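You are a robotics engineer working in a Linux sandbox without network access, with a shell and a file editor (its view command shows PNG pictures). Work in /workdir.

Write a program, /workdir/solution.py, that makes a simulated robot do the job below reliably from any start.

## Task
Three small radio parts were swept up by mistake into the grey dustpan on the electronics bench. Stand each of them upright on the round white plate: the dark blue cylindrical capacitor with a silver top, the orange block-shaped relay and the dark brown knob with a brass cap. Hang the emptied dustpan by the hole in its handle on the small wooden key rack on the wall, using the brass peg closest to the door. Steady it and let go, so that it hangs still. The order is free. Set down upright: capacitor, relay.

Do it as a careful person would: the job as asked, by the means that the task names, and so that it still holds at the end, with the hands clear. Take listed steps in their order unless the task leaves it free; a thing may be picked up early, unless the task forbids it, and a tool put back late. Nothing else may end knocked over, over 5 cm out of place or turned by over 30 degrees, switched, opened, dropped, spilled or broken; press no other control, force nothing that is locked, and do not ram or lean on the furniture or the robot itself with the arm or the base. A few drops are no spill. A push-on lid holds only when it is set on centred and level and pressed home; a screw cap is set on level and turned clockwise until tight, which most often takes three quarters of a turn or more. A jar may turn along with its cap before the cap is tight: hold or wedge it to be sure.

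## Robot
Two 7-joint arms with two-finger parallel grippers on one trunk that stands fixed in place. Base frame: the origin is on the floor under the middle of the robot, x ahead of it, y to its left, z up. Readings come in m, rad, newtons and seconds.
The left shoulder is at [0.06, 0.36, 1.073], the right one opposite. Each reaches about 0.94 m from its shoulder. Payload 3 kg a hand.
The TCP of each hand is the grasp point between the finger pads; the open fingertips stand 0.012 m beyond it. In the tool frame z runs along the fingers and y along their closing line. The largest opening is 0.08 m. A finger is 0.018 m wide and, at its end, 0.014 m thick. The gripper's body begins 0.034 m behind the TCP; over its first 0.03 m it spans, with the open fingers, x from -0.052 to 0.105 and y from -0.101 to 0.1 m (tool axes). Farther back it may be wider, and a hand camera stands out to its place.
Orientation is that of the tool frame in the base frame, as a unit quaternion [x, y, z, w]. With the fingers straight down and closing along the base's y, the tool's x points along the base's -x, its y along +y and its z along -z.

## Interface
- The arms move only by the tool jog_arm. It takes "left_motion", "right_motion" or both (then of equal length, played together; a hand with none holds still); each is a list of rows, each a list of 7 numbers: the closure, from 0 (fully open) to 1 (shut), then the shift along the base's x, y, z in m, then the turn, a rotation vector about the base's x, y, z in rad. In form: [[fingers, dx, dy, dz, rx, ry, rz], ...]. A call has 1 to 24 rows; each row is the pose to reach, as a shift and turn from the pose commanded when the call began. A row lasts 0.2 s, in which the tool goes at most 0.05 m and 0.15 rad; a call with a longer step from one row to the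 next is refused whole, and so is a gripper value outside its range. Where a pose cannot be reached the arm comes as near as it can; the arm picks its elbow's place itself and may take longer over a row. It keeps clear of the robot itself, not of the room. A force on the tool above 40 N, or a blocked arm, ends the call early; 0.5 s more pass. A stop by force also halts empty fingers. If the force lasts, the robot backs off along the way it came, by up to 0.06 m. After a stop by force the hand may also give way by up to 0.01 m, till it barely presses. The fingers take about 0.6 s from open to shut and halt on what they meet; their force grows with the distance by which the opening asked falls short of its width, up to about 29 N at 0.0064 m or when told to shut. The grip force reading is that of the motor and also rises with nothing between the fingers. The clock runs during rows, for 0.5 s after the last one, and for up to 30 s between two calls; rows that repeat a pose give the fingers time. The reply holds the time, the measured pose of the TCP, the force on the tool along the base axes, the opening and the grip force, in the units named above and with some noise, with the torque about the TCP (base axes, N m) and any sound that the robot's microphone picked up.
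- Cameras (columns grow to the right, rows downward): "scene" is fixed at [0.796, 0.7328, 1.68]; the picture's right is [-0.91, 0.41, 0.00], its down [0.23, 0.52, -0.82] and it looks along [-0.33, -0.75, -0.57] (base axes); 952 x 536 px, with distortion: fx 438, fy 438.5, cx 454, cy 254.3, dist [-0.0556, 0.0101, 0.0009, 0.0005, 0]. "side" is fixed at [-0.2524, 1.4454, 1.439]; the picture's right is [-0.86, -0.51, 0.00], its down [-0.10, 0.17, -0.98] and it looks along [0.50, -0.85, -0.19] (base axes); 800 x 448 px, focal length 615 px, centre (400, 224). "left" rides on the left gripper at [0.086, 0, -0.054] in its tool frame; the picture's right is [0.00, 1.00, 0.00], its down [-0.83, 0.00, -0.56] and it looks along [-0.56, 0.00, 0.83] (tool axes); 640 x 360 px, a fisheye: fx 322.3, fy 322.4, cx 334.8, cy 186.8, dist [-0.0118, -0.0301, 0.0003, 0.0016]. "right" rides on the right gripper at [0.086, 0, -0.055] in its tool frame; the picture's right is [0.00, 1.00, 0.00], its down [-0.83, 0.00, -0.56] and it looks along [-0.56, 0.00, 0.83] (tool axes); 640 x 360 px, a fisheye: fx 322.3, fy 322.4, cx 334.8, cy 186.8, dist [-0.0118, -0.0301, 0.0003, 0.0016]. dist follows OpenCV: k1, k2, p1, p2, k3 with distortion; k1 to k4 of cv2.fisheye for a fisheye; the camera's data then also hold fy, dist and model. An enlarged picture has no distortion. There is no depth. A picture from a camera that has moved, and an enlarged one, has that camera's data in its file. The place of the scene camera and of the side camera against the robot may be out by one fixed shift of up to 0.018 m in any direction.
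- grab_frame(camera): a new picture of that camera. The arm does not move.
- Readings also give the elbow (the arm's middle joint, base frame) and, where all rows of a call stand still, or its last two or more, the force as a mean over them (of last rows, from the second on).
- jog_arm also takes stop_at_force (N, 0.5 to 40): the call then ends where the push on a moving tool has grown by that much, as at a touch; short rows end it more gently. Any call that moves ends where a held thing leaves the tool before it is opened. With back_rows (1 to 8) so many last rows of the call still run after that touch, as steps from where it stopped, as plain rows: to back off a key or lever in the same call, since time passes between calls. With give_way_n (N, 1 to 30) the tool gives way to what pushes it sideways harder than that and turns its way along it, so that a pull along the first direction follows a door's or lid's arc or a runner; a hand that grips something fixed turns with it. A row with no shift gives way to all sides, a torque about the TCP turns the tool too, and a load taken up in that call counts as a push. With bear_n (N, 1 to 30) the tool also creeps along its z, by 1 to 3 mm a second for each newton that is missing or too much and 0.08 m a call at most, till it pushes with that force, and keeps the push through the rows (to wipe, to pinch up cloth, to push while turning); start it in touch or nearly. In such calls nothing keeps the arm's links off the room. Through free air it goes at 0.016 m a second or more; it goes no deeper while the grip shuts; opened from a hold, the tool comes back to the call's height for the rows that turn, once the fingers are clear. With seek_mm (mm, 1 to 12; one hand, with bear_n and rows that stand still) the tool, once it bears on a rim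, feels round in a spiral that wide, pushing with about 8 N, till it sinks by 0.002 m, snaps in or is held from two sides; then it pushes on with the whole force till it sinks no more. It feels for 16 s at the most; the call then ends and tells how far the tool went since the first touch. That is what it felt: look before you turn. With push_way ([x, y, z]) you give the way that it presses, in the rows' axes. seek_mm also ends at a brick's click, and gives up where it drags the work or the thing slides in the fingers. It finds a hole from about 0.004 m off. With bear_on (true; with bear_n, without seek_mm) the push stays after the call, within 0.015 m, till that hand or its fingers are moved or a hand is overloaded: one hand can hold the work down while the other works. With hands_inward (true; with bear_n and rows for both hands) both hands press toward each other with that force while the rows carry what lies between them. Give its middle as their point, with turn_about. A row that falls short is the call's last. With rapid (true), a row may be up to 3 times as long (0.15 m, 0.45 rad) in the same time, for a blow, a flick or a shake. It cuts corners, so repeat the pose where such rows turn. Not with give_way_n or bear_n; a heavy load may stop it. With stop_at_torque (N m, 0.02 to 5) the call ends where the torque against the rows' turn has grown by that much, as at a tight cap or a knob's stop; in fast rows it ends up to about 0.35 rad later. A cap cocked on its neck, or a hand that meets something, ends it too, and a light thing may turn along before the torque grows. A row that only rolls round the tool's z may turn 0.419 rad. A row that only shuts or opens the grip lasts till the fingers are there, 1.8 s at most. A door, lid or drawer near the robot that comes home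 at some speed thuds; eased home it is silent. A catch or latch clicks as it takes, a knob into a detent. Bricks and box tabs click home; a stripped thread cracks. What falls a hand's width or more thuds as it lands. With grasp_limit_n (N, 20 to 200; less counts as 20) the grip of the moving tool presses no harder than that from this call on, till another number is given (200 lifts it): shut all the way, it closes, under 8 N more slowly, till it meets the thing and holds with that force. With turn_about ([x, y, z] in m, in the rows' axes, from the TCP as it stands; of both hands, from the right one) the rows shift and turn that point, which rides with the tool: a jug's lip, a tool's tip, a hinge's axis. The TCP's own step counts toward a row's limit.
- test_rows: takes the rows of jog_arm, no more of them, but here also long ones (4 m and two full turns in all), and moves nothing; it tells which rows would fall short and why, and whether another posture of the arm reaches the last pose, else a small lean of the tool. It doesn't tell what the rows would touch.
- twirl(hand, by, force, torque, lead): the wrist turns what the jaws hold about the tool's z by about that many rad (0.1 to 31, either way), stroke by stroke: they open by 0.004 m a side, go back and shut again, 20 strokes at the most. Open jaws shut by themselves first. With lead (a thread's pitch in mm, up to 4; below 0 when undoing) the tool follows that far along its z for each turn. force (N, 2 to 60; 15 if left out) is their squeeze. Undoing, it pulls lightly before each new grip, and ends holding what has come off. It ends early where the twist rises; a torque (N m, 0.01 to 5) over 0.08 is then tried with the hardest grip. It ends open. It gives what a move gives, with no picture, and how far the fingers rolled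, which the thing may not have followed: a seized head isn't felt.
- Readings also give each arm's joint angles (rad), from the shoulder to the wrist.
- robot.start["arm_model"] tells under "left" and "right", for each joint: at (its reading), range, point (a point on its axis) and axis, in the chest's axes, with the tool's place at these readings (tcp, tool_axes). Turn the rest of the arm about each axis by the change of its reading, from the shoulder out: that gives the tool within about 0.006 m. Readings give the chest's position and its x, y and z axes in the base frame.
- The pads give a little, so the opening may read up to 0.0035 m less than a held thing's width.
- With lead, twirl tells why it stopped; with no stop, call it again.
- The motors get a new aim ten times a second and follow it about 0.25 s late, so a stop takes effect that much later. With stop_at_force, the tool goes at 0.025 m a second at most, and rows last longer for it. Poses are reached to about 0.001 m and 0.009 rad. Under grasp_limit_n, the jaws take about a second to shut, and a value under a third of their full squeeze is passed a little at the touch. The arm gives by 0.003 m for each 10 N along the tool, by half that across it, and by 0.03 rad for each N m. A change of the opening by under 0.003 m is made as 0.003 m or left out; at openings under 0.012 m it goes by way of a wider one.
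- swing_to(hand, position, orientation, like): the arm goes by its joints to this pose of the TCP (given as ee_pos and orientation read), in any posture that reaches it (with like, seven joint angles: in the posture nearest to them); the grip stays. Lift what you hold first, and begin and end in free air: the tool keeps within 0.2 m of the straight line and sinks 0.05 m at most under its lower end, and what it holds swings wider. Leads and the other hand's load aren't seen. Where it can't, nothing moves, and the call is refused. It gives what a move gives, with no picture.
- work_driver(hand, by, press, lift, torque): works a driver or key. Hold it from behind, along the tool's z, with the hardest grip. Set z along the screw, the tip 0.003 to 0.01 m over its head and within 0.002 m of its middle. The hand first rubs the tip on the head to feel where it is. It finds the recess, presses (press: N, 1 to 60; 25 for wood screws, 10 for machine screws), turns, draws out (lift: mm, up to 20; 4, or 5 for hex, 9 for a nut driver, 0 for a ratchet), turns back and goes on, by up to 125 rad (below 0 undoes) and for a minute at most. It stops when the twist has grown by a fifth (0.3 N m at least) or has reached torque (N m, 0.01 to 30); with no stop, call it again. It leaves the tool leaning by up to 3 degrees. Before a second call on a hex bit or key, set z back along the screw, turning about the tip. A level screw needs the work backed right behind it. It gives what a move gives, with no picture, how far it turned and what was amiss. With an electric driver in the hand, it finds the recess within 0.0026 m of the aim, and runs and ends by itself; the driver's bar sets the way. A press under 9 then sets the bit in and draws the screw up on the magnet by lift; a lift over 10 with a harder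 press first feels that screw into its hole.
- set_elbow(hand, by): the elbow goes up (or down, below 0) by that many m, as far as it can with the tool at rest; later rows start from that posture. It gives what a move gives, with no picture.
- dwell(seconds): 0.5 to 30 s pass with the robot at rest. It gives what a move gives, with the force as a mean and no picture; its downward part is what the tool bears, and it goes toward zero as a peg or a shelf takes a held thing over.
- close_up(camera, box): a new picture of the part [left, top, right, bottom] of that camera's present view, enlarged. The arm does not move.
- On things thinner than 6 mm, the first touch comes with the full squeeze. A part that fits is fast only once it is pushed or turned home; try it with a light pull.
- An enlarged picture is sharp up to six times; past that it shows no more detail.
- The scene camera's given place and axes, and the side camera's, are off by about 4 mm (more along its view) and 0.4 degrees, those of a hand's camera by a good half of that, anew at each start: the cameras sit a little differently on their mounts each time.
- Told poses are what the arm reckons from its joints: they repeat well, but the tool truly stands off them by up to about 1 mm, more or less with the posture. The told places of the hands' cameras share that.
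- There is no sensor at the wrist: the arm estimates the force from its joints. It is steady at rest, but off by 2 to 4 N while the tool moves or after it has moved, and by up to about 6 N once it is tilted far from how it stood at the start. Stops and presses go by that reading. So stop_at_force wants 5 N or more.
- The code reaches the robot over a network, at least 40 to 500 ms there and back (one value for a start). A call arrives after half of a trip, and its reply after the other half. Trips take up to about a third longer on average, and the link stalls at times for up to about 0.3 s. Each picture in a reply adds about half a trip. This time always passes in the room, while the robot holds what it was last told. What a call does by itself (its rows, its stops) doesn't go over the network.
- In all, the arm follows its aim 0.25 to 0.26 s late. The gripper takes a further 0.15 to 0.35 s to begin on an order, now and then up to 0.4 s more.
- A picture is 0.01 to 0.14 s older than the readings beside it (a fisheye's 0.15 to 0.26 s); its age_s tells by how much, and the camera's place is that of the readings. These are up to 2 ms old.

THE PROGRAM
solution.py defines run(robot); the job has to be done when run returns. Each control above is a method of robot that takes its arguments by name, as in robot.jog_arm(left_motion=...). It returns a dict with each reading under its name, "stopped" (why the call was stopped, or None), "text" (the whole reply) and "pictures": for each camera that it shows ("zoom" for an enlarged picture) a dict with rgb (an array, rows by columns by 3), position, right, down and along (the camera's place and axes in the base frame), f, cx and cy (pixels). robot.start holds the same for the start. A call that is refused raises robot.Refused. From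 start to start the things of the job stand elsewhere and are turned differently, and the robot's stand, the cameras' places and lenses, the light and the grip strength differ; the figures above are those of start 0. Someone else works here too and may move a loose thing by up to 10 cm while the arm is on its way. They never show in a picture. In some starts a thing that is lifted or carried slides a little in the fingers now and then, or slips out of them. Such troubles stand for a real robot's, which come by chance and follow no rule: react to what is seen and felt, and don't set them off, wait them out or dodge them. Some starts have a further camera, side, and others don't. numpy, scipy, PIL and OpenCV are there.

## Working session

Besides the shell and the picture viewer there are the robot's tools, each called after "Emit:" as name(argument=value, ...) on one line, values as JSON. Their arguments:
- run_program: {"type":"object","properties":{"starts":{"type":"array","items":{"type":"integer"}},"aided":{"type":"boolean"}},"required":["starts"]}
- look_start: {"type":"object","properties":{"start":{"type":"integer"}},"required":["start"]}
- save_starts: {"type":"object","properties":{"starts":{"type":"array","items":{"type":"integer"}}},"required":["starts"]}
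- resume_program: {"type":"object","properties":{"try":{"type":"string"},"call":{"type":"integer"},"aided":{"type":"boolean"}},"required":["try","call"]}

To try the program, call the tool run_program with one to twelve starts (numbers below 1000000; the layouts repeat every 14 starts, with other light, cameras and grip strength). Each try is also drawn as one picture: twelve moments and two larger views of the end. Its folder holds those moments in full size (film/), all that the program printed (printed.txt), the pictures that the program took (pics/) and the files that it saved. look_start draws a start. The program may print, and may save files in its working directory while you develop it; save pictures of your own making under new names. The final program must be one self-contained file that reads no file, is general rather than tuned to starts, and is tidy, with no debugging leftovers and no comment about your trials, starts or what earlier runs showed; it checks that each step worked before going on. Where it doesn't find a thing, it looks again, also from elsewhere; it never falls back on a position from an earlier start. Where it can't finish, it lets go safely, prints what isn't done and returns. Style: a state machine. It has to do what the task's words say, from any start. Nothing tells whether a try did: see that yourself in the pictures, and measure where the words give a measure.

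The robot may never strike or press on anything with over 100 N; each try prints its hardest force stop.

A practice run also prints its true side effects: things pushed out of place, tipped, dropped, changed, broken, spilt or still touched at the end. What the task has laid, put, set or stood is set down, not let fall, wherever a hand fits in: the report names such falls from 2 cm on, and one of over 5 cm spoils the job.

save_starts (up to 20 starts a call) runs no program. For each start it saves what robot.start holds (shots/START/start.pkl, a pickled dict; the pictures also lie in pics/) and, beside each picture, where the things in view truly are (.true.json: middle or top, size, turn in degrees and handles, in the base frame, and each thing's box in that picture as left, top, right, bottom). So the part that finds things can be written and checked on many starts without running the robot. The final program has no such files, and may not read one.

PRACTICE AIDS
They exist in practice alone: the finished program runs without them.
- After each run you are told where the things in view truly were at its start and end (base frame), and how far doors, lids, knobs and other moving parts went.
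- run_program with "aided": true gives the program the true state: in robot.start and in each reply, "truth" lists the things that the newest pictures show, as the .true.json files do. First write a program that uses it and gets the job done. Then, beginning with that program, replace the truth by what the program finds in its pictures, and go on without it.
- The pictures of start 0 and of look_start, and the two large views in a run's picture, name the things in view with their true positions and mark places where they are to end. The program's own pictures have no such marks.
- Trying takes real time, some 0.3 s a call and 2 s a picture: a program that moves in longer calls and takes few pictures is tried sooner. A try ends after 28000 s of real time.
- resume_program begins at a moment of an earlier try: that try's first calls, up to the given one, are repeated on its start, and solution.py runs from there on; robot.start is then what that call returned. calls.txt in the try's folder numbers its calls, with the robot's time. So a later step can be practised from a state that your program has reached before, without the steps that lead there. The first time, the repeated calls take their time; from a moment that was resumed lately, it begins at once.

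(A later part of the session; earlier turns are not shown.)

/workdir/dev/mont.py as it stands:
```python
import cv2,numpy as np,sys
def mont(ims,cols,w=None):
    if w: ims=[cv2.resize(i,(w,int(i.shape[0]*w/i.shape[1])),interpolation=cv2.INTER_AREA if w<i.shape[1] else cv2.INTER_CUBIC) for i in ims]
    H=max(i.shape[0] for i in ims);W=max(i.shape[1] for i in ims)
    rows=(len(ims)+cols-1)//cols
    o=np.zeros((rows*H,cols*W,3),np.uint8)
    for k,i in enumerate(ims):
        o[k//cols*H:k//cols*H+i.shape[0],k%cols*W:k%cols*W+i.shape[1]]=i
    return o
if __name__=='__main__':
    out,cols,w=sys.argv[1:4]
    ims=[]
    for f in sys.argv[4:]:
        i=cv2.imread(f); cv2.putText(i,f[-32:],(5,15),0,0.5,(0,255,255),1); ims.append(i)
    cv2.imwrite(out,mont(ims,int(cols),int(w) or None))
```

Emit:
run_program(starts=[0], aided=true)

```text
start 0: the program crashed; ended at 2 s after 3 calls; force stops 0; side effects: none; picture: runs/002_start0/film.png
truly, at the start (base frame, m): capacitor middle [0.516, 0.262, 0.876], turned 135.0 degrees; side plate middle [0.668, 0.025, 0.87], turned 37.0 degrees; relay middle [0.6, 0.345, 0.876], turned 135.0 degrees; spare knob middle [0.544, 0.318, 0.872], turned 135.0 degrees; dustpan middle [0.518, 0.263, 0.892], turned 45.0 degrees; right key peg top [0.675, -0.264, 1.333], turned -135.0 degrees
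truly, at the end (base frame, m): capacitor middle [0.516, 0.262, 0.876], turned 135.0 degrees; side plate middle [0.668, 0.025, 0.87], turned 37.0 degrees; relay middle [0.6, 0.345, 0.876], turned 135.0 degrees; spare knob middle [0.544, 0.318, 0.872], turned 135.0 degrees; dustpan middle [0.518, 0.263, 0.892], turned 45.0 degrees; right key peg top [0.675, -0.264, 1.333], turned -135.0 degrees
52, 0.999, 0.0, -0.001]
left_wrist_force: [-0.3, -0.3, 0.3]
left_ft_torque: [-0.04, -0.08, -0.13]
left_gripper_width: 0.0801
left_grasp_force: 0.1
left_joint angles: [0.089, -0.415, 0.101, 1.555, 0.045, 2.0, 0.305]
left_elbow: [0.0071, 0.3557, 1.395]
right_ee_pos: [0.3287, -0.0676, 1.4352]
right_orientation: [0.0, 1.0, 0.001, 0.0]
right_wrist_force: [0.1, 0.0, 0.0]
right_ft_torque: [0.01, 0.04, 0.0]
right_gripper_width: 0.0801
right_grasp_force: 0.1
right_joint angles: [0.471, -0.267, 0.26, 1.37, 0.077, 2.028, 0.756]
right_elbow: [0.045, -0.344, 1.3989]
left joints allow a turn about the tool's z of: [5.236, -1.92]
chest position: [0.0, 0.0002, 1.0729]
chest axes: [[1.0, 0.0, 0.0], [0.0, 1.0, 0.0], [0.0, 0.0, 1.0]] 1.0851030349731445
{'stopped': None, 'text': 'left hand would fall short: row 1 (row 1: the arm is stretched; short by 0.699 m and 0.07 rad; no clear posture reaches the last pose from here)', 'left hand would fall short': 'row 1 (row 1: the arm is stretched; short by 0.699 m and 0.07 rad; no clear posture reaches the last pose from here)', 'truth': [{'name': 'capacitor', 'centre': [0.516, 0.262, 0.876], 'size': [0.019, 0.019, 0.025], 'yaw': 135.0, 'tilt': 0, 'foot_top_z': [0.863, 0.889]}, {'name': 'side plate', 'centre': [0.668, 0.025, 0.87], 'size': [0.2, 0.197, 0.02], 'yaw': 37.0, 'tilt': 0, 'foot_top_z': [0.86, 0.88]}, {'name': 'relay', 'centre': [0.6, 0.345, 0.876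], 'size': [0.028, 0.02, 0.022], 'yaw': 135.0, 'tilt': 4, 'foot_top_z': [0.864, 0.888]}, {'name': 'spare knob', 'centre': [0.544, 0.318, 0.872], 'size': [0.026, 0.026, 0.016], 'yaw': 135.0, 'tilt': 0, 'foot_top_z': [0.864, 0.88]}, {'name': 'dustpan', 'centre': [0.518, 0.263, 0.892], 'size': [0.343, 0.245, 0.064], 'yaw': 45.0, 'tilt': 0, 'foot_top_z': [0.86, 0.924], 'handles': [[0.434, 0.179, 0.909]]}, {'name': 'right key peg', 'top': [0.675, -0.264, 1.333], 'size': [0.012, 0.044], 'yaw': -135.0}], 'pictures': {}}
Traceback (most recent call last):
  File "solution.py", line 14, in run
    keep('side_pan',robot.close_up(camera='side',box=[290,290,450,380]))
    ~~~~^^^^^^^^^^^^^^^^^^^^^^^^^^^^^^^^^^^^^^^^^^^^^^^^^^^^^^^^^^^^^^^^
  File "solution.py", line 6, in keep
    print(n, r['time_s'], r['stopped'], list(r['pictures']))
             ~^^^^^^^^^^
KeyError: 'time_s'
```

```bash
cd /workdir && sed -i "s/r\['time_s'\]/r.get('time_s')/" solution.py && sed -i "/test_rows/d; /print(robot.start.get/d" solution.py && ls -R runs | head -40; cat runs/002_start0/calls.txt; head -c 2500 runs/002_start0/printed.txt | tail -c 1700
```

```text
runs:
002_start0

runs/002_start0:
calls.txt
film
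film.png
pics
printed.txt
solution.py

runs/002_start0/film:
00_0s.png
01_0s.png
02_0s.png
03_0s.png
04_0s.png
05_0s.png
06_2s.png
07_2s.png
08_2s.png
09_2s.png
10_2s.png
11_2s.png

runs/002_start0/pics:
000_left.json
000_left.png
000_right.json
000_right.png
000_scene.json
000_scene.png
000_side.json
000_side.png
003_zoom.json
003_zoom.png
1 1.0 s jog_arm
2 1.4 s test_rows
3 1.9 s close_up
2, 0.044], 'yaw': -135.0}]
jog 1.0 None []
time_s: 1.0
left_ee_pos: [0.4013, 0.2726, 1.4226]
left_orientation: [-0.052, 0.999, 0.0, -0.001]
left_wrist_force: [-0.3, -0.3, 0.3]
left_ft_torque: [-0.04, -0.08, -0.13]
left_gripper_width: 0.0801
left_grasp_force: 0.1
left_joint angles: [0.089, -0.415, 0.101, 1.555, 0.045, 2.0, 0.305]
left_elbow: [0.0071, 0.3557, 1.395]
right_ee_pos: [0.3287, -0.0676, 1.4352]
right_orientation: [0.0, 1.0, 0.001, 0.0]
right_wrist_force: [0.1, 0.0, 0.0]
right_ft_torque: [0.01, 0.04, 0.0]
right_gripper_width: 0.0801
right_grasp_force: 0.1
right_joint angles: [0.471, -0.267, 0.26, 1.37, 0.077, 2.028, 0.756]
right_elbow: [0.045, -0.344, 1.3989]
left joints allow a turn about the tool's z of: [5.236, -1.92]
chest position: [0.0, 0.0002, 1.0729]
chest axes: [[1.0, 0.0, 0.0], [0.0, 1.0, 0.0], [0.0, 0.0, 1.0]] 1.0851030349731445
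{'stopped': None, 'text': 'left hand would fall short: row 1 (row 1: the arm is stretched; short by 0.699 m and 0.07 rad; no clear posture reaches the last pose from here)', 'left hand would fall short': 'row 1 (row 1: the arm is stretched; short by 0.699 m and 0.07 rad; no clear posture reaches the last pose from here)', 'truth': [{'name': 'capacitor', 'centre': [0.516, 0.262, 0.876], 'size': [0.019, 0.019, 0.025], 'yaw': 135.0, 'tilt': 0, 'foot_top_z': [0.863, 0.889]}, {'name': 'side plate', 'centre': [0.668, 0.025, 0.87], 'size': [0.2, 0.197, 0.02], 'yaw': 37.0, 'tilt': 0, 'foot_top_z': [0.86, 0.88]}, {'name': 'relay', 'centre': [0.6, 0.345, 0.876], 'size': [0.028, 0.02, 0.022], 'yaw': 135.0, 'tilt': 4, 'foot_top_z': [0.864, 0.888]}, {'name': 'spare knob', 'centre': [0.544, 0.318, 0.872], 'size': [0.026, 0.026, 0.016], 'yaw':
```

Emit:
run_program(starts=[0])

```text
start 0: the program ran to its end; ended at 16 s after 13 calls; force stops 0; side effects: none; picture: runs/003_start0/film.png
truly, at the start (base frame, m): capacitor middle [0.516, 0.262, 0.876], turned 135.0 degrees; side plate middle [0.668, 0.025, 0.87], turned 37.0 degrees; relay middle [0.6, 0.345, 0.876], turned 135.0 degrees; spare knob middle [0.544, 0.318, 0.872], turned 135.0 degrees; dustpan middle [0.518, 0.263, 0.892], turned 45.0 degrees; right key peg top [0.675, -0.264, 1.333], turned -135.0 degrees
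truly, at the end (base frame, m): capacitor middle [0.516, 0.262, 0.876], turned 135.0 degrees; side plate middle [0.668, 0.025, 0.87], turned 37.0 degrees; relay middle [0.6, 0.345, 0.876], turned 135.0 degrees; spare knob middle [0.544, 0.318, 0.872], turned 135.0 degrees; dustpan middle [0.518, 0.263, 0.892], turned 45.0 degrees; right key peg top [0.675, -0.264, 1.333], turned -135.0 degrees
truly, parts that move: supply switch turns from 0 (shut) to 50 (open) degrees: -0 at the start, -0 to -0 on the way, -0 at the end; test fan rotor turns from 0 (shut) to 360 (open) degrees: -0 at the start, -0 to -0 on the way, -0 at the end
ow: [0.045, -0.344, 1.3989]
chest position: [0.0, 0.0003, 1.0729]
chest axes: [[1.0, 0.0, 0.0], [0.0, 1.0, -0.0001], [0.0, 0.0001, 1.0]]
l1 None None ['left']
    left {'position': array([0.3585, 0.1057, 1.1553]), 'right': array([-0.7052,  0.709 ,  0.0024]), 'down': array([0.5872, 0.5822, 0.5623]), 'along': array([ 0.3973,  0.3979, -0.827 ]), 'f': 322.3, 'cx': 334.8, 'cy': 186.8, 'fy': 322.4, 'dist': array([-0.0118, -0.0301,  0.0003,  0.0016]), 'model': 'fisheye', 'age_s': 0.177, 'rgb': (360, 640, 3)}
l1z None None ['zoom']
    zoom {'position': array([0.3585, 0.1057, 1.1554]), 'right': array([-0.7051,  0.7091,  0.0023]), 'down': array([0.5873, 0.5822, 0.5623]), 'along': array([ 0.3973,  0.3979, -0.827 ]), 'f': 865.1, 'cx': 319.0, 'cy': 600.2, 'age_s': 0.193, 'rgb': (640, 640, 3)}
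l1z2 None None ['zoom']
    zoom {'position': array([0.3585, 0.1057, 1.1553]), 'right': array([-0.7052,  0.709 ,  0.0024]), 'down': array([0.5873, 0.5822, 0.5623]), 'along': array([ 0.3973,  0.3979, -0.827 ]), 'f': 1193.7, 'cx': 318.8, 'cy': 143.3, 'age_s': 0.166, 'rgb': (640, 640, 3)}
time_s: 14.7
left_ee_pos: [0.4002, 0.2696, 1.4004]
left_orientation: [-0.383, 0.924, 0.001, 0.0]
left_wrist_force: [-0.4, -0.1, 0.1]
left_ft_torque: [-0.04, -0.06, -0.05]
left_gripper_width: 0.0801
left_grasp_force: 0.0
left_joint angles: [0.182, -0.456, 0.049, 1.66, 0.023, 1.939, 1.019]
left_elbow: [-0.0051, 0.368, 1.393]
right_ee_pos: [0.5688, -0.1577, 1.3636]
right_orientation: [0.653, -0.271, 0.653, 0.272]
right_wrist_force: [2.7, -2.1, 4.0]
right_ft_torque: [-0.29, 0.49, 0.18]
right_gripper_width: 0.0801
right_grasp_force: 0.0
right_joint angles: [0.531, -0.182, 0.206, 1.993, -1.546, 1.513, -1.328]
right_elbow: [0.0711, -0.3339, 1.3979]
chest position: [0.0, 0.0002, 1.0729]
chest axes: [[1.0, 0.0, 0.0], [0.0, 1.0, 0.0], [0.0, 0.0, 1.0]]
r1 None None ['right']
    right {'position': array([ 0.53  , -0.1188,  1.4485]), 'right': array([-0.7094, -0.7048,  0.002 ]), 'down': array([-0.3973,  0.3976, -0.8271]), 'along': array([ 0.5821, -0.5875, -0.5622]), 'f': 322.3, 'cx': 334.8, 'cy': 186.8, 'fy': 322.4, 'dist': array([-0.0118, -0.0301,  0.0003,  0.0016]), 'model': 'fisheye', 'age_s': 0.226, 'rgb': (360, 640, 3)}
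r1z None None ['zoom']
    zoom {'position': array([ 0.53  , -0.1189,  1.4486]), 'right': array([-0.7094, -0.7048,  0.0016]), 'down': array([-0.3972,  0.3979, -0.827 ]), 'along': array([ 0.5822, -0.5874, -0.5623]), 'f': 593.1, 'cx': 195.2, 'cy': 324.2, 'age_s': 0.209, 'rgb': (640, 640, 3)}
```

```bash
cd /workdir && ls runs/003_start0 runs/003_start0/pics; python3 dev/mont.py view/a.png 3 640 $(ls runs/003_start0/pics/*.png | grep -v 000_)
```

```text
runs/003_start0:
calls.txt
film
film.png
out.pkl
pics
printed.txt
solution.py

runs/003_start0/pics:
000_left.json
000_left.png
000_right.json
000_right.png
000_scene.json
000_scene.png
000_side.json
000_side.png
002_zoom.json
002_zoom.png
003_zoom.json
003_zoom.png
004_zoom.json
004_zoom.png
005_zoom.json
005_zoom.png
008_left.json
008_left.png
009_zoom.json
009_zoom.png
010_zoom.json
010_zoom.png
014_right.json
014_right.png
015_zoom.json
015_zoom.png
```

View /workdir/view/a.png

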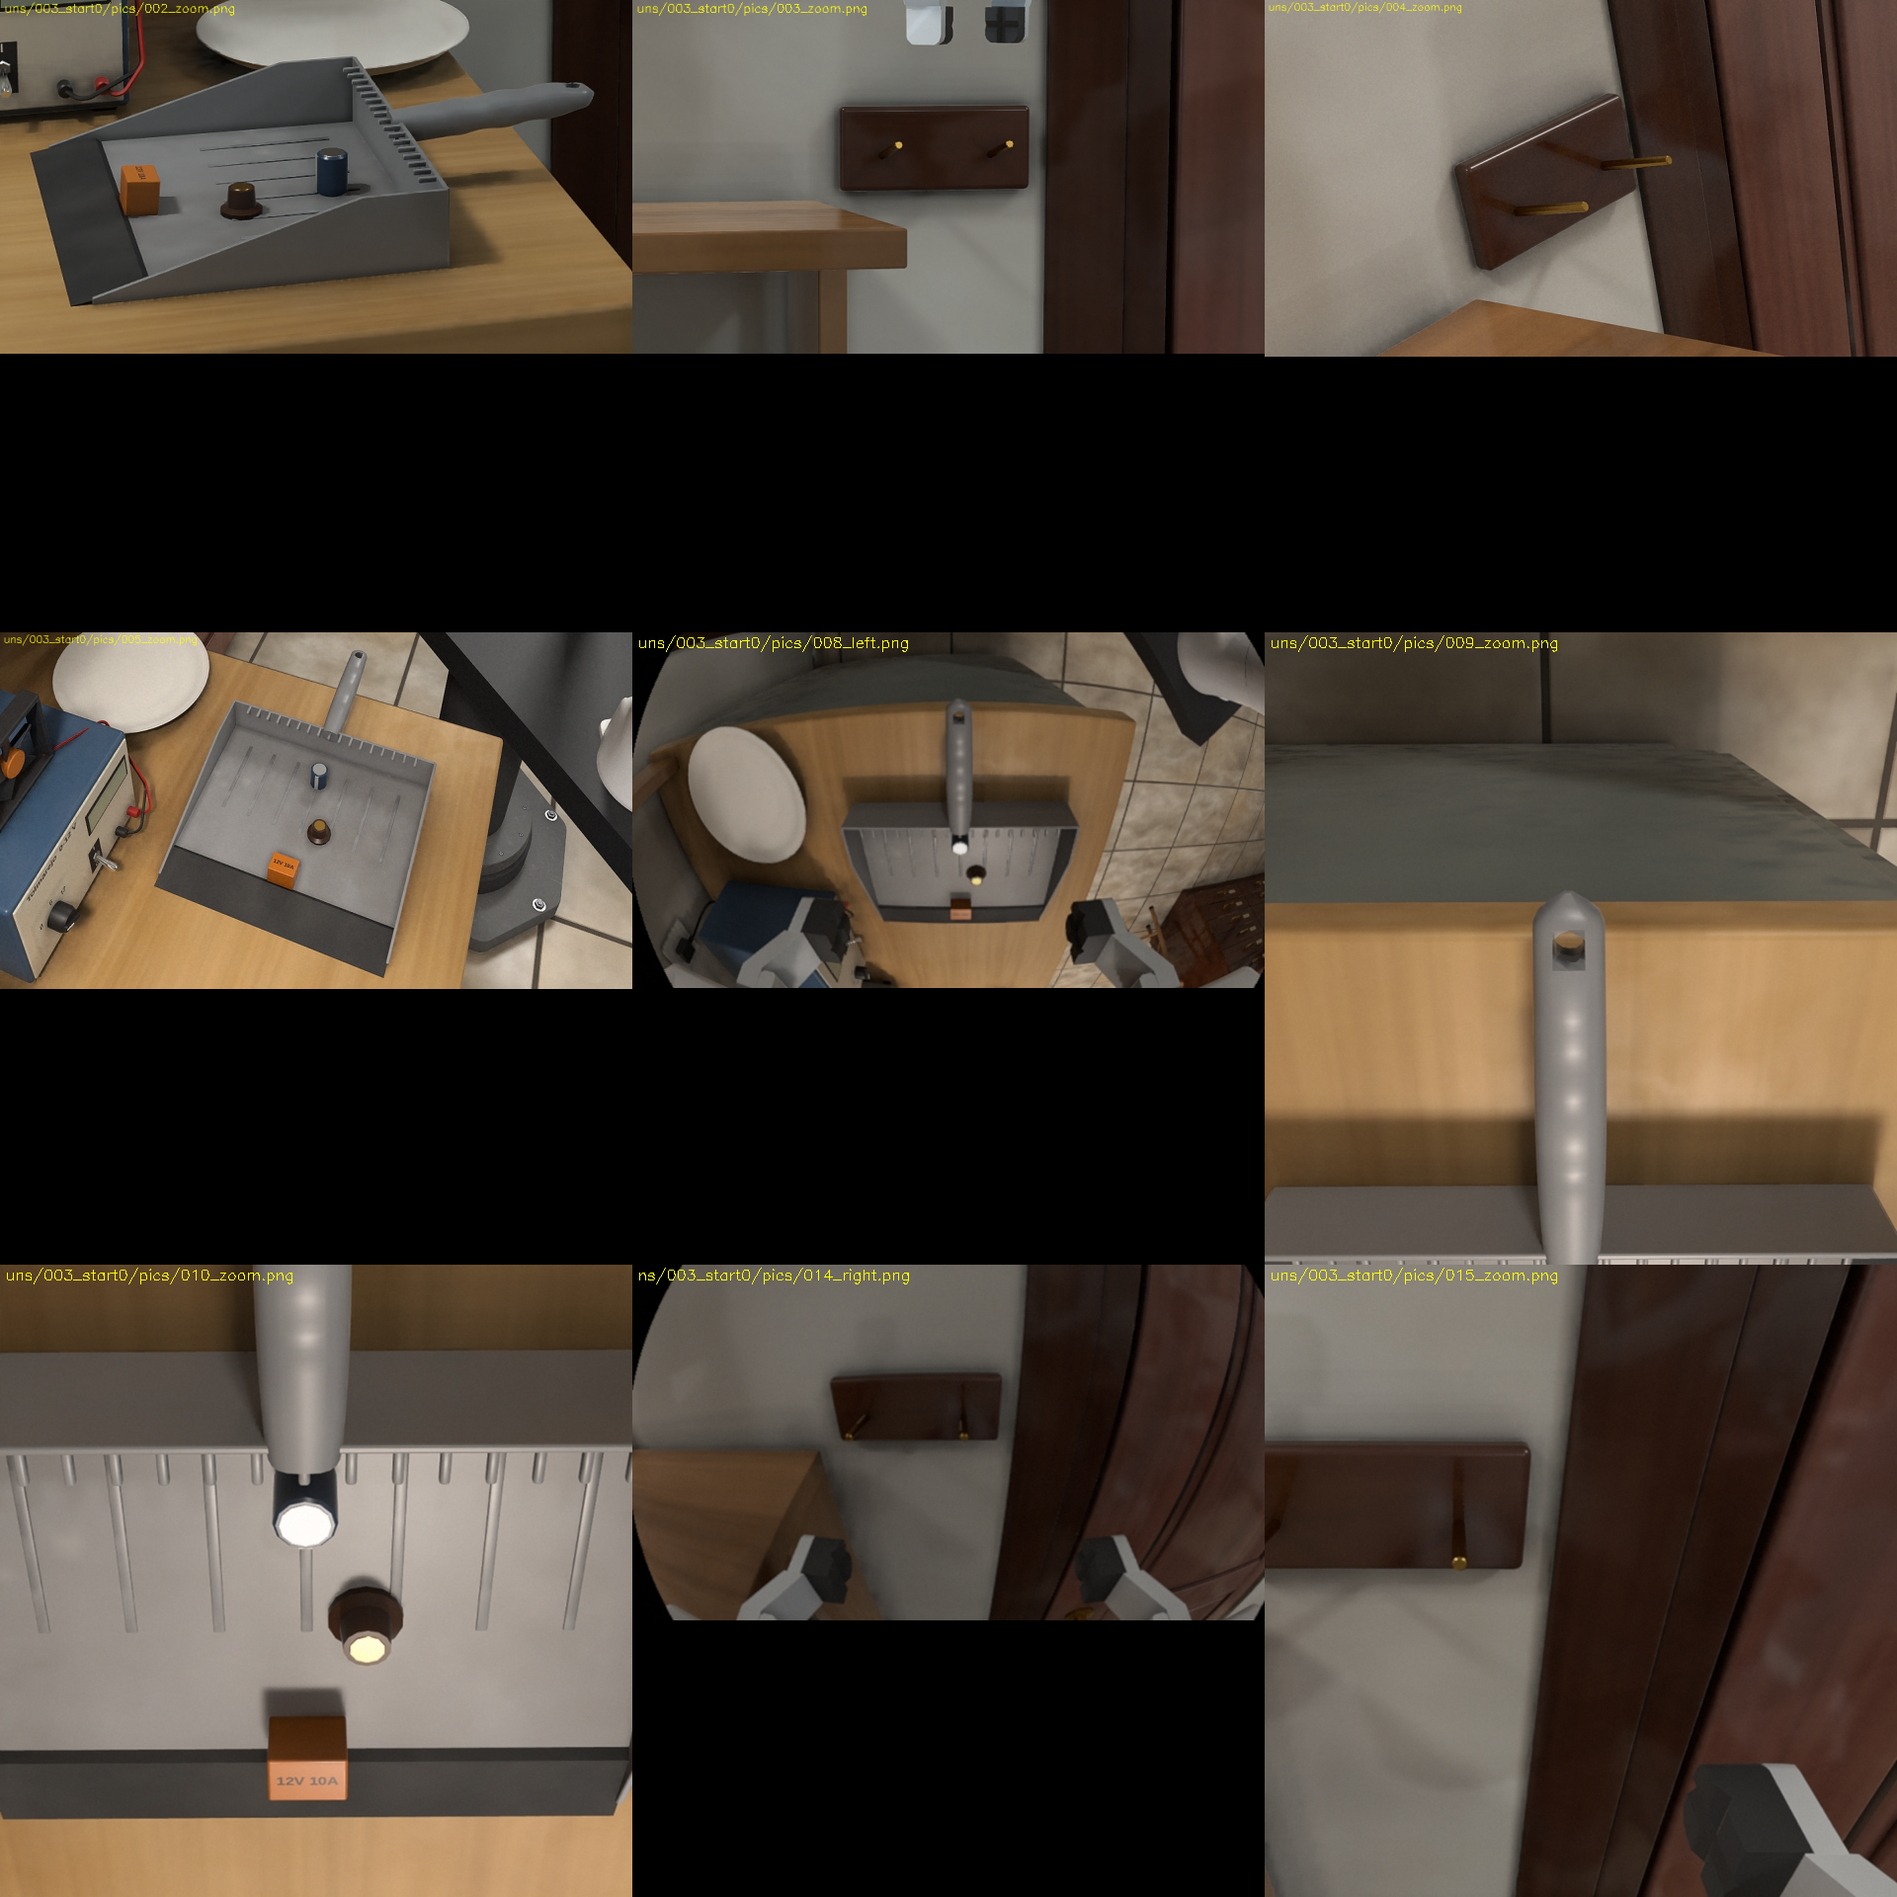

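```bash
cd /workdir && cat > dev/lib0.py <<'E'
import numpy as np, pickle, time, cv2
from scipy.spatial.transform import Rotation as Rot
class View:
    def __init__(s,p):
        s.rgb=np.asarray(p['rgb']) if 'rgb' in p else None; s.o=np.array(p['position'],float)
        R=np.array([p['right'],p['down'],p['along']],float).T
        u,_,v=np.linalg.svd(R); s.R=u@v
        s.f=np.array([p['f'],p.get('fy',p['f'])]); s.c=np.array([p['cx'],p['cy']])
        s.model=p.get('model'); s.k=np.array(p.get('dist',[0]*5),float)
    def project(s,P):
        P=np.asarray(P,float); q=(P-s.o)@s.R
        if s.model=='fisheye':
            r=np.hypot(q[...,0],q[...,1])+1e-12; t=np.arctan2(r,q[...,2]); t2=np.minimum(t,1.4)**2;k=s.k
            d=t*(1+t2*(k[0]+t2*(k[1]+t2*(k[2]+t2*k[3]))))
            xy=q[...,:2]*(d/r)[...,None]
        else:
            xy=q[...,:2]/np.maximum(q[...,2:],1e-6)
            if s.model=='radial':
                x,y=xy[...,0],xy[...,1];r2=x*x+y*y;k=s.k
                g=1+r2*(k[0]+r2*(k[1]+r2*k[4]))
                xy=np.stack([x*g+2*k[2]*x*y+k[3]*(r2+2*x*x),y*g+k[2]*(r2+2*y*y)+2*k[3]*x*y],-1)
        return xy*s.f+s.c
    def ray(s,px):
        px=np.asarray(px,float); sh=px.shape[:-1]; K=np.array([[s.f[0],0,s.c[0]],[0,s.f[1],s.c[1]],[0,0,1]])
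        p=px.reshape(-1,1,2)
        xy=cv2.fisheye.undistortPoints(p,K,s.k) if s.model=='fisheye' else cv2.undistortPoints(p,K,s.k)
        d=np.c_[xy.reshape(-1,2),np.ones(len(p))]; d/=np.linalg.norm(d,axis=1)[:,None]
        return (d@s.R.T).reshape(*sh,3)
    def on_z(s,px,z):
        d=s.ray(px); return s.o+d*((z-s.o[2])/d[...,2])[...,None]
def Rz(a): return Rot.from_euler('z',a,degrees=True).as_matrix()
def Ry(a): return Rot.from_euler('y',a,degrees=True).as_matrix()
def Rx(a): return Rot.from_euler('x',a,degrees=True).as_matrix()
DOWN=np.diag([-1.,1,-1])
CAM=np.array([0.086,0,-0.055]); AL=np.array([-0.5634,0,0.8262])
class Bot:
    def __init__(s,robot):
        s.r=robot; s.st=robot.start; s.out={}; s.g={'left':0,'right':0}
        s.cmd={h:s.pose(h) for h in s.g}
    def pose(s,h): return np.array(s.st[h+'_ee_pos']),Rot.from_quat(s.st[h+'_orientation']).as_matrix()
    def swing(s,h,p,R,**k):
        s.st=s.r.swing_to(hand=h,position=[float(x) for x in p],orientation=Rot.from_matrix(R).as_quat().tolist(),**k); s.cmd[h]=(np.array(p,float),R)
    def move(s,h,p=None,R=None,g=None,v=0.04,w=0.13,hold=0,**k):
        p0,R0=s.cmd[h]; p=p0 if p is None else np.array(p,float); R=R0 if R is None else R
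        if g is not None: s.g[h]=g
        rv=Rot.from_matrix(R@R0.T).as_rotvec(); n=max(1,int(np.ceil(max(np.linalg.norm(p-p0)/v,np.linalg.norm(rv)/w))))
        c=-(-n//20); n=-(-n//c)
        for _ in range(c):
            rows=[[s.g[h],*((p-p0)*i/n/c),*(rv*i/n/c)] for i in range(1,n+1)]; rows+=[rows[-1]]*hold
            s.st=s.r.jog_arm(**{h+'_motion':np.array(rows).tolist()},**k)
            if s.st['stopped']: print('STOP',s.st['stopped']); s.cmd[h]=s.pose(h); return s.st
        s.cmd[h]=(p,R); return s.st
    def rep(s,h,t=''):
        p,R=s.pose(h); print(t,s.st['time_s'],'err',np.round((p-s.cmd[h][0])*1e3,1),np.round(Rot.from_matrix(R@s.cmd[h][1].T).as_rotvec(),3),'F',s.st[h+'_wrist_force'],s.st[h+'_ft_torque'],'w',s.st[h+'_gripper_width'],s.st[h+'_grasp_force'],s.st[h+'_joint angles'])
    def grab(s,h,n):
        p=s.r.grab_frame(camera=h)['pictures'][h]; p['tool']=s.pose(h) if h in s.g else None; s.out[n]=p; return p
    def zoom(s,h,n,P,half):
        p=dict(s.r.start['pictures'][h]) if h in s.r.start['pictures'] else dict(s.grab(h,'tmp'))
        if h in s.g:
            t,R=s.pose(h); p.update(position=t+R@CAM,right=R[:,1],along=R@AL,down=np.cross(R@AL,R[:,1]))
        c=View(p).project(P); H,W=p['rgb'].shape[:2]; c=np.clip(c,half,[W-half,H-half])
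        z=s.r.close_up(camera=h,box=[int(c[0]-half),int(c[1]-half),int(c[0]+half),int(c[1]+half)])['pictures']['zoom']
        z['tool']=s.pose(h) if h in s.g else None; s.out[n]=z; return z
    def save(s): pickle.dump(s.out,open('out.pkl','wb'))
E
cat dev/lib0.py - > solution.py <<'E'
def run(robot):
    b=Bot(robot); B=Rz(45)
    try:
        hole=B@[0.395,-0.18,0.92]
        def look(h,n,P,R,d,half,full=False):
            b.move(h,P-R@(CAM+AL*d),R,hold=1); b.rep(h,n); b.zoom(h,n,P,half)
            if full: b.grab(h,n+'f')
        b.move('left',B@[0.45,-0.18,1.15],B@DOWN)
        look('left','h1',hole,B@Ry(34)@DOWN,0.2,54)
        look('left','h2',hole,B@Ry(44)@DOWN,0.2,54)
        look('left','h3',hole,B@DOWN,0.2,54)
        mid=B@[0.44,-0.18,0.91]
        look('left','h4',mid,B@Rz(-90)@DOWN,0.25,100,True)
        look('left','h5',mid,B@Rz(-90)@Ry(-25)@DOWN,0.25,100,True)
        b.move('left',B@[0.45,-0.1,1.15],B@Rz(-45)@DOWN)
        look('left','p1',B@[0.6,-0.18,0.87],B@Ry(30)@DOWN,0.32,140,True)
        b.move('left',[0.40,0.27,1.40],B@DOWN)
        peg=np.array([0.675,-0.264,1.333])
        W=B@np.array([[0,0,1.],[-1,0,0],[0,-1,0]]).T
        b.swing('right',peg-W@[-0.03,0,0.17],W)
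        look('right','g1',peg,B@Rx(-15)@B.T@W,0.24,100,True)
        look('right','g2',peg,Rz(45)@B@Rx(-15)@B.T@W,0.28,80,True)
        b.move('right',peg-W@[-0.08,0,0.17],W)
        look('right','g3',peg,B@Rx(25)@B.T@W,0.26,80,True)
        b.move('right',peg-W@[-0.08,0,0.17],W)
        look('right','g4',peg,Rz(-35)@W,0.28,80,True)
    finally: b.save()
E
```

```text
(no output)
```

Emit:
run_program(starts=[0])

```text
start 0: the program ran to its end; ended at 51 s after 33 calls; force stops 0; side effects: none; picture: runs/004_start0/film.png
truly, at the start (base frame, m): capacitor middle [0.516, 0.262, 0.876], turned 135.0 degrees; side plate middle [0.668, 0.025, 0.87], turned 37.0 degrees; relay middle [0.6, 0.345, 0.876], turned 135.0 degrees; spare knob middle [0.544, 0.318, 0.872], turned 135.0 degrees; dustpan middle [0.518, 0.263, 0.892], turned 45.0 degrees; right key peg top [0.675, -0.264, 1.333], turned -135.0 degrees
truly, at the end (base frame, m): capacitor middle [0.516, 0.262, 0.876], turned 135.0 degrees; side plate middle [0.668, 0.025, 0.87], turned 37.0 degrees; relay middle [0.6, 0.345, 0.876], turned 135.0 degrees; spare knob middle [0.544, 0.318, 0.872], turned 135.0 degrees; dustpan middle [0.518, 0.263, 0.892], turned 45.0 degrees; right key peg top [0.675, -0.264, 1.333], turned -135.0 degrees
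truly, parts that move: test fan rotor turns from 0 (shut) to 360 (open) degrees: -0 at the start, -0 to -0 on the way, -0 at the end; supply switch turns from 0 (shut) to 50 (open) degrees: -0 at the start, -0 to -0 on the way, -0 at the end; supply voltage dial turns from 0 (shut) to 120 (open) degrees: 0 at the start, 0 to 0 on the way, 0 at the end; oscilloscope gain dial turns from 0 (shut) to 120 (open) degrees: 0 at the start, 0 to 0 on the way, 0 at the end; oscilloscope switch turns from 0 (shut) to 50 (open) degrees: -0 at the start, -0 to -0 on the way, -0 at the end
h1 4.5 err [-0.   0.   0.2] [-0.005 -0.002  0.004] F [-0.1, 0.9, -0.2] [-0.06, 0.0, 0.18] w 0.0801 0.1 [0.033, -0.166, 0.195, 2.379, 0.548, 1.314, 0.761]
h2 6.7 err [ 0.3 -0.3  0.3] [-0.    -0.003  0.001] F [0.0, -0.7, 1.2] [0.15, 0.15, 0.07] w 0.0801 0.0 [0.002, -0.044, 0.145, 2.295, 0.602, 1.44, 0.677]
h3 9.8 err [-0.1  0.3  0.5] [-0.001 -0.003  0.002] F [-0.5, 0.2, 0.3] [-0.11, -0.02, -0.01] w 0.0801 0.0 [0.101, -0.459, 0.492, 2.599, 0.257, 0.969, 1.19]
h4 14.2 err [0.2 0.2 0.5] [ 0.001  0.002 -0.   ] F [-0.4, -0.4, 0.2] [-0.01, -0.06, -0.12] w 0.0801 0.1 [0.326, -0.557, 0.054, 2.639, 0.031, 1.059, -0.429]
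h5 17.8 err [ 0.1  0.1 -0.1] [ 0.001 -0.     0.004] F [-0.1, -0.5, -0.4] [0.13, -0.09, -0.03] w 0.0801 0.2 [-0.298, -1.087, 0.597, 3.028, 1.011, 0.986, -1.222]
p1 24.3 err [-0.2  0.1 -0.1] [ 0.003  0.003 -0.   ] F [1.0, 0.6, 1.7] [0.01, 0.07, 0.09] w 0.0801 0.0 [-2.009, -0.332, 1.822, 1.827, 0.579, 1.714, 0.478]
g1 34.4 err [-0.3  0.   0.2] [-0.002  0.     0.   ] F [1.3, -3.8, 5.0] [-0.36, 0.58, 0.48] w 0.0801 0.0 [0.508, -0.15, 0.243, 2.119, -1.794, 1.625, -1.171]
g2 38.3 err [-0.3  0.  -0.1] [-0.002 -0.004  0.004] F [0.3, -4.0, 4.0] [-0.78, 0.69, 0.79] w 0.0801 0.0 [0.593, -0.885, -0.269, 2.587, -2.525, 0.604, -0.855]
g3 43.9 err [-0.4 -0.1 -0.2] [0.002 0.002 0.005] F [1.7, -0.7, 4.2] [-0.14, 0.41, 0.05] w 0.0801 0.1 [0.461, -0.108, 0.176, 1.545, -1.096, 1.491, -1.756]
g4 49.5 err [-3.  -0.9  0.5] [-0.003 -0.001  0.001] F [2.3, 0.6, 6.1] [0.21, 0.44, -0.14] w 0.0801 0.2 [0.723, 0.881, 0.209, 0.464, -1.911, 2.194, -1.861]
```

```bash
cd /workdir && cat > dev/show.py <<'E'
import pickle,sys,cv2,numpy as np
sys.path.insert(0,'/workdir/dev')
from mont import mont
d=pickle.load(open(sys.argv[1]+'/out.pkl','rb'))
cols,w=int(sys.argv[2]),int(sys.argv[3])
ims=[]
for n in sys.argv[4:] or d:
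    i=np.ascontiguousarray(d[n]['rgb'][...,::-1]); cv2.putText(i,n,(5,20),0,0.7,(0,255,255),2); ims.append(i)
cv2.imwrite('/workdir/view/a.png',mont(ims,cols,w))
E
python3 dev/show.py runs/004_start0 3 640 h1 h2 h4 h5 p1 g1 g2 g3 g4
```

```text
(no output)
```

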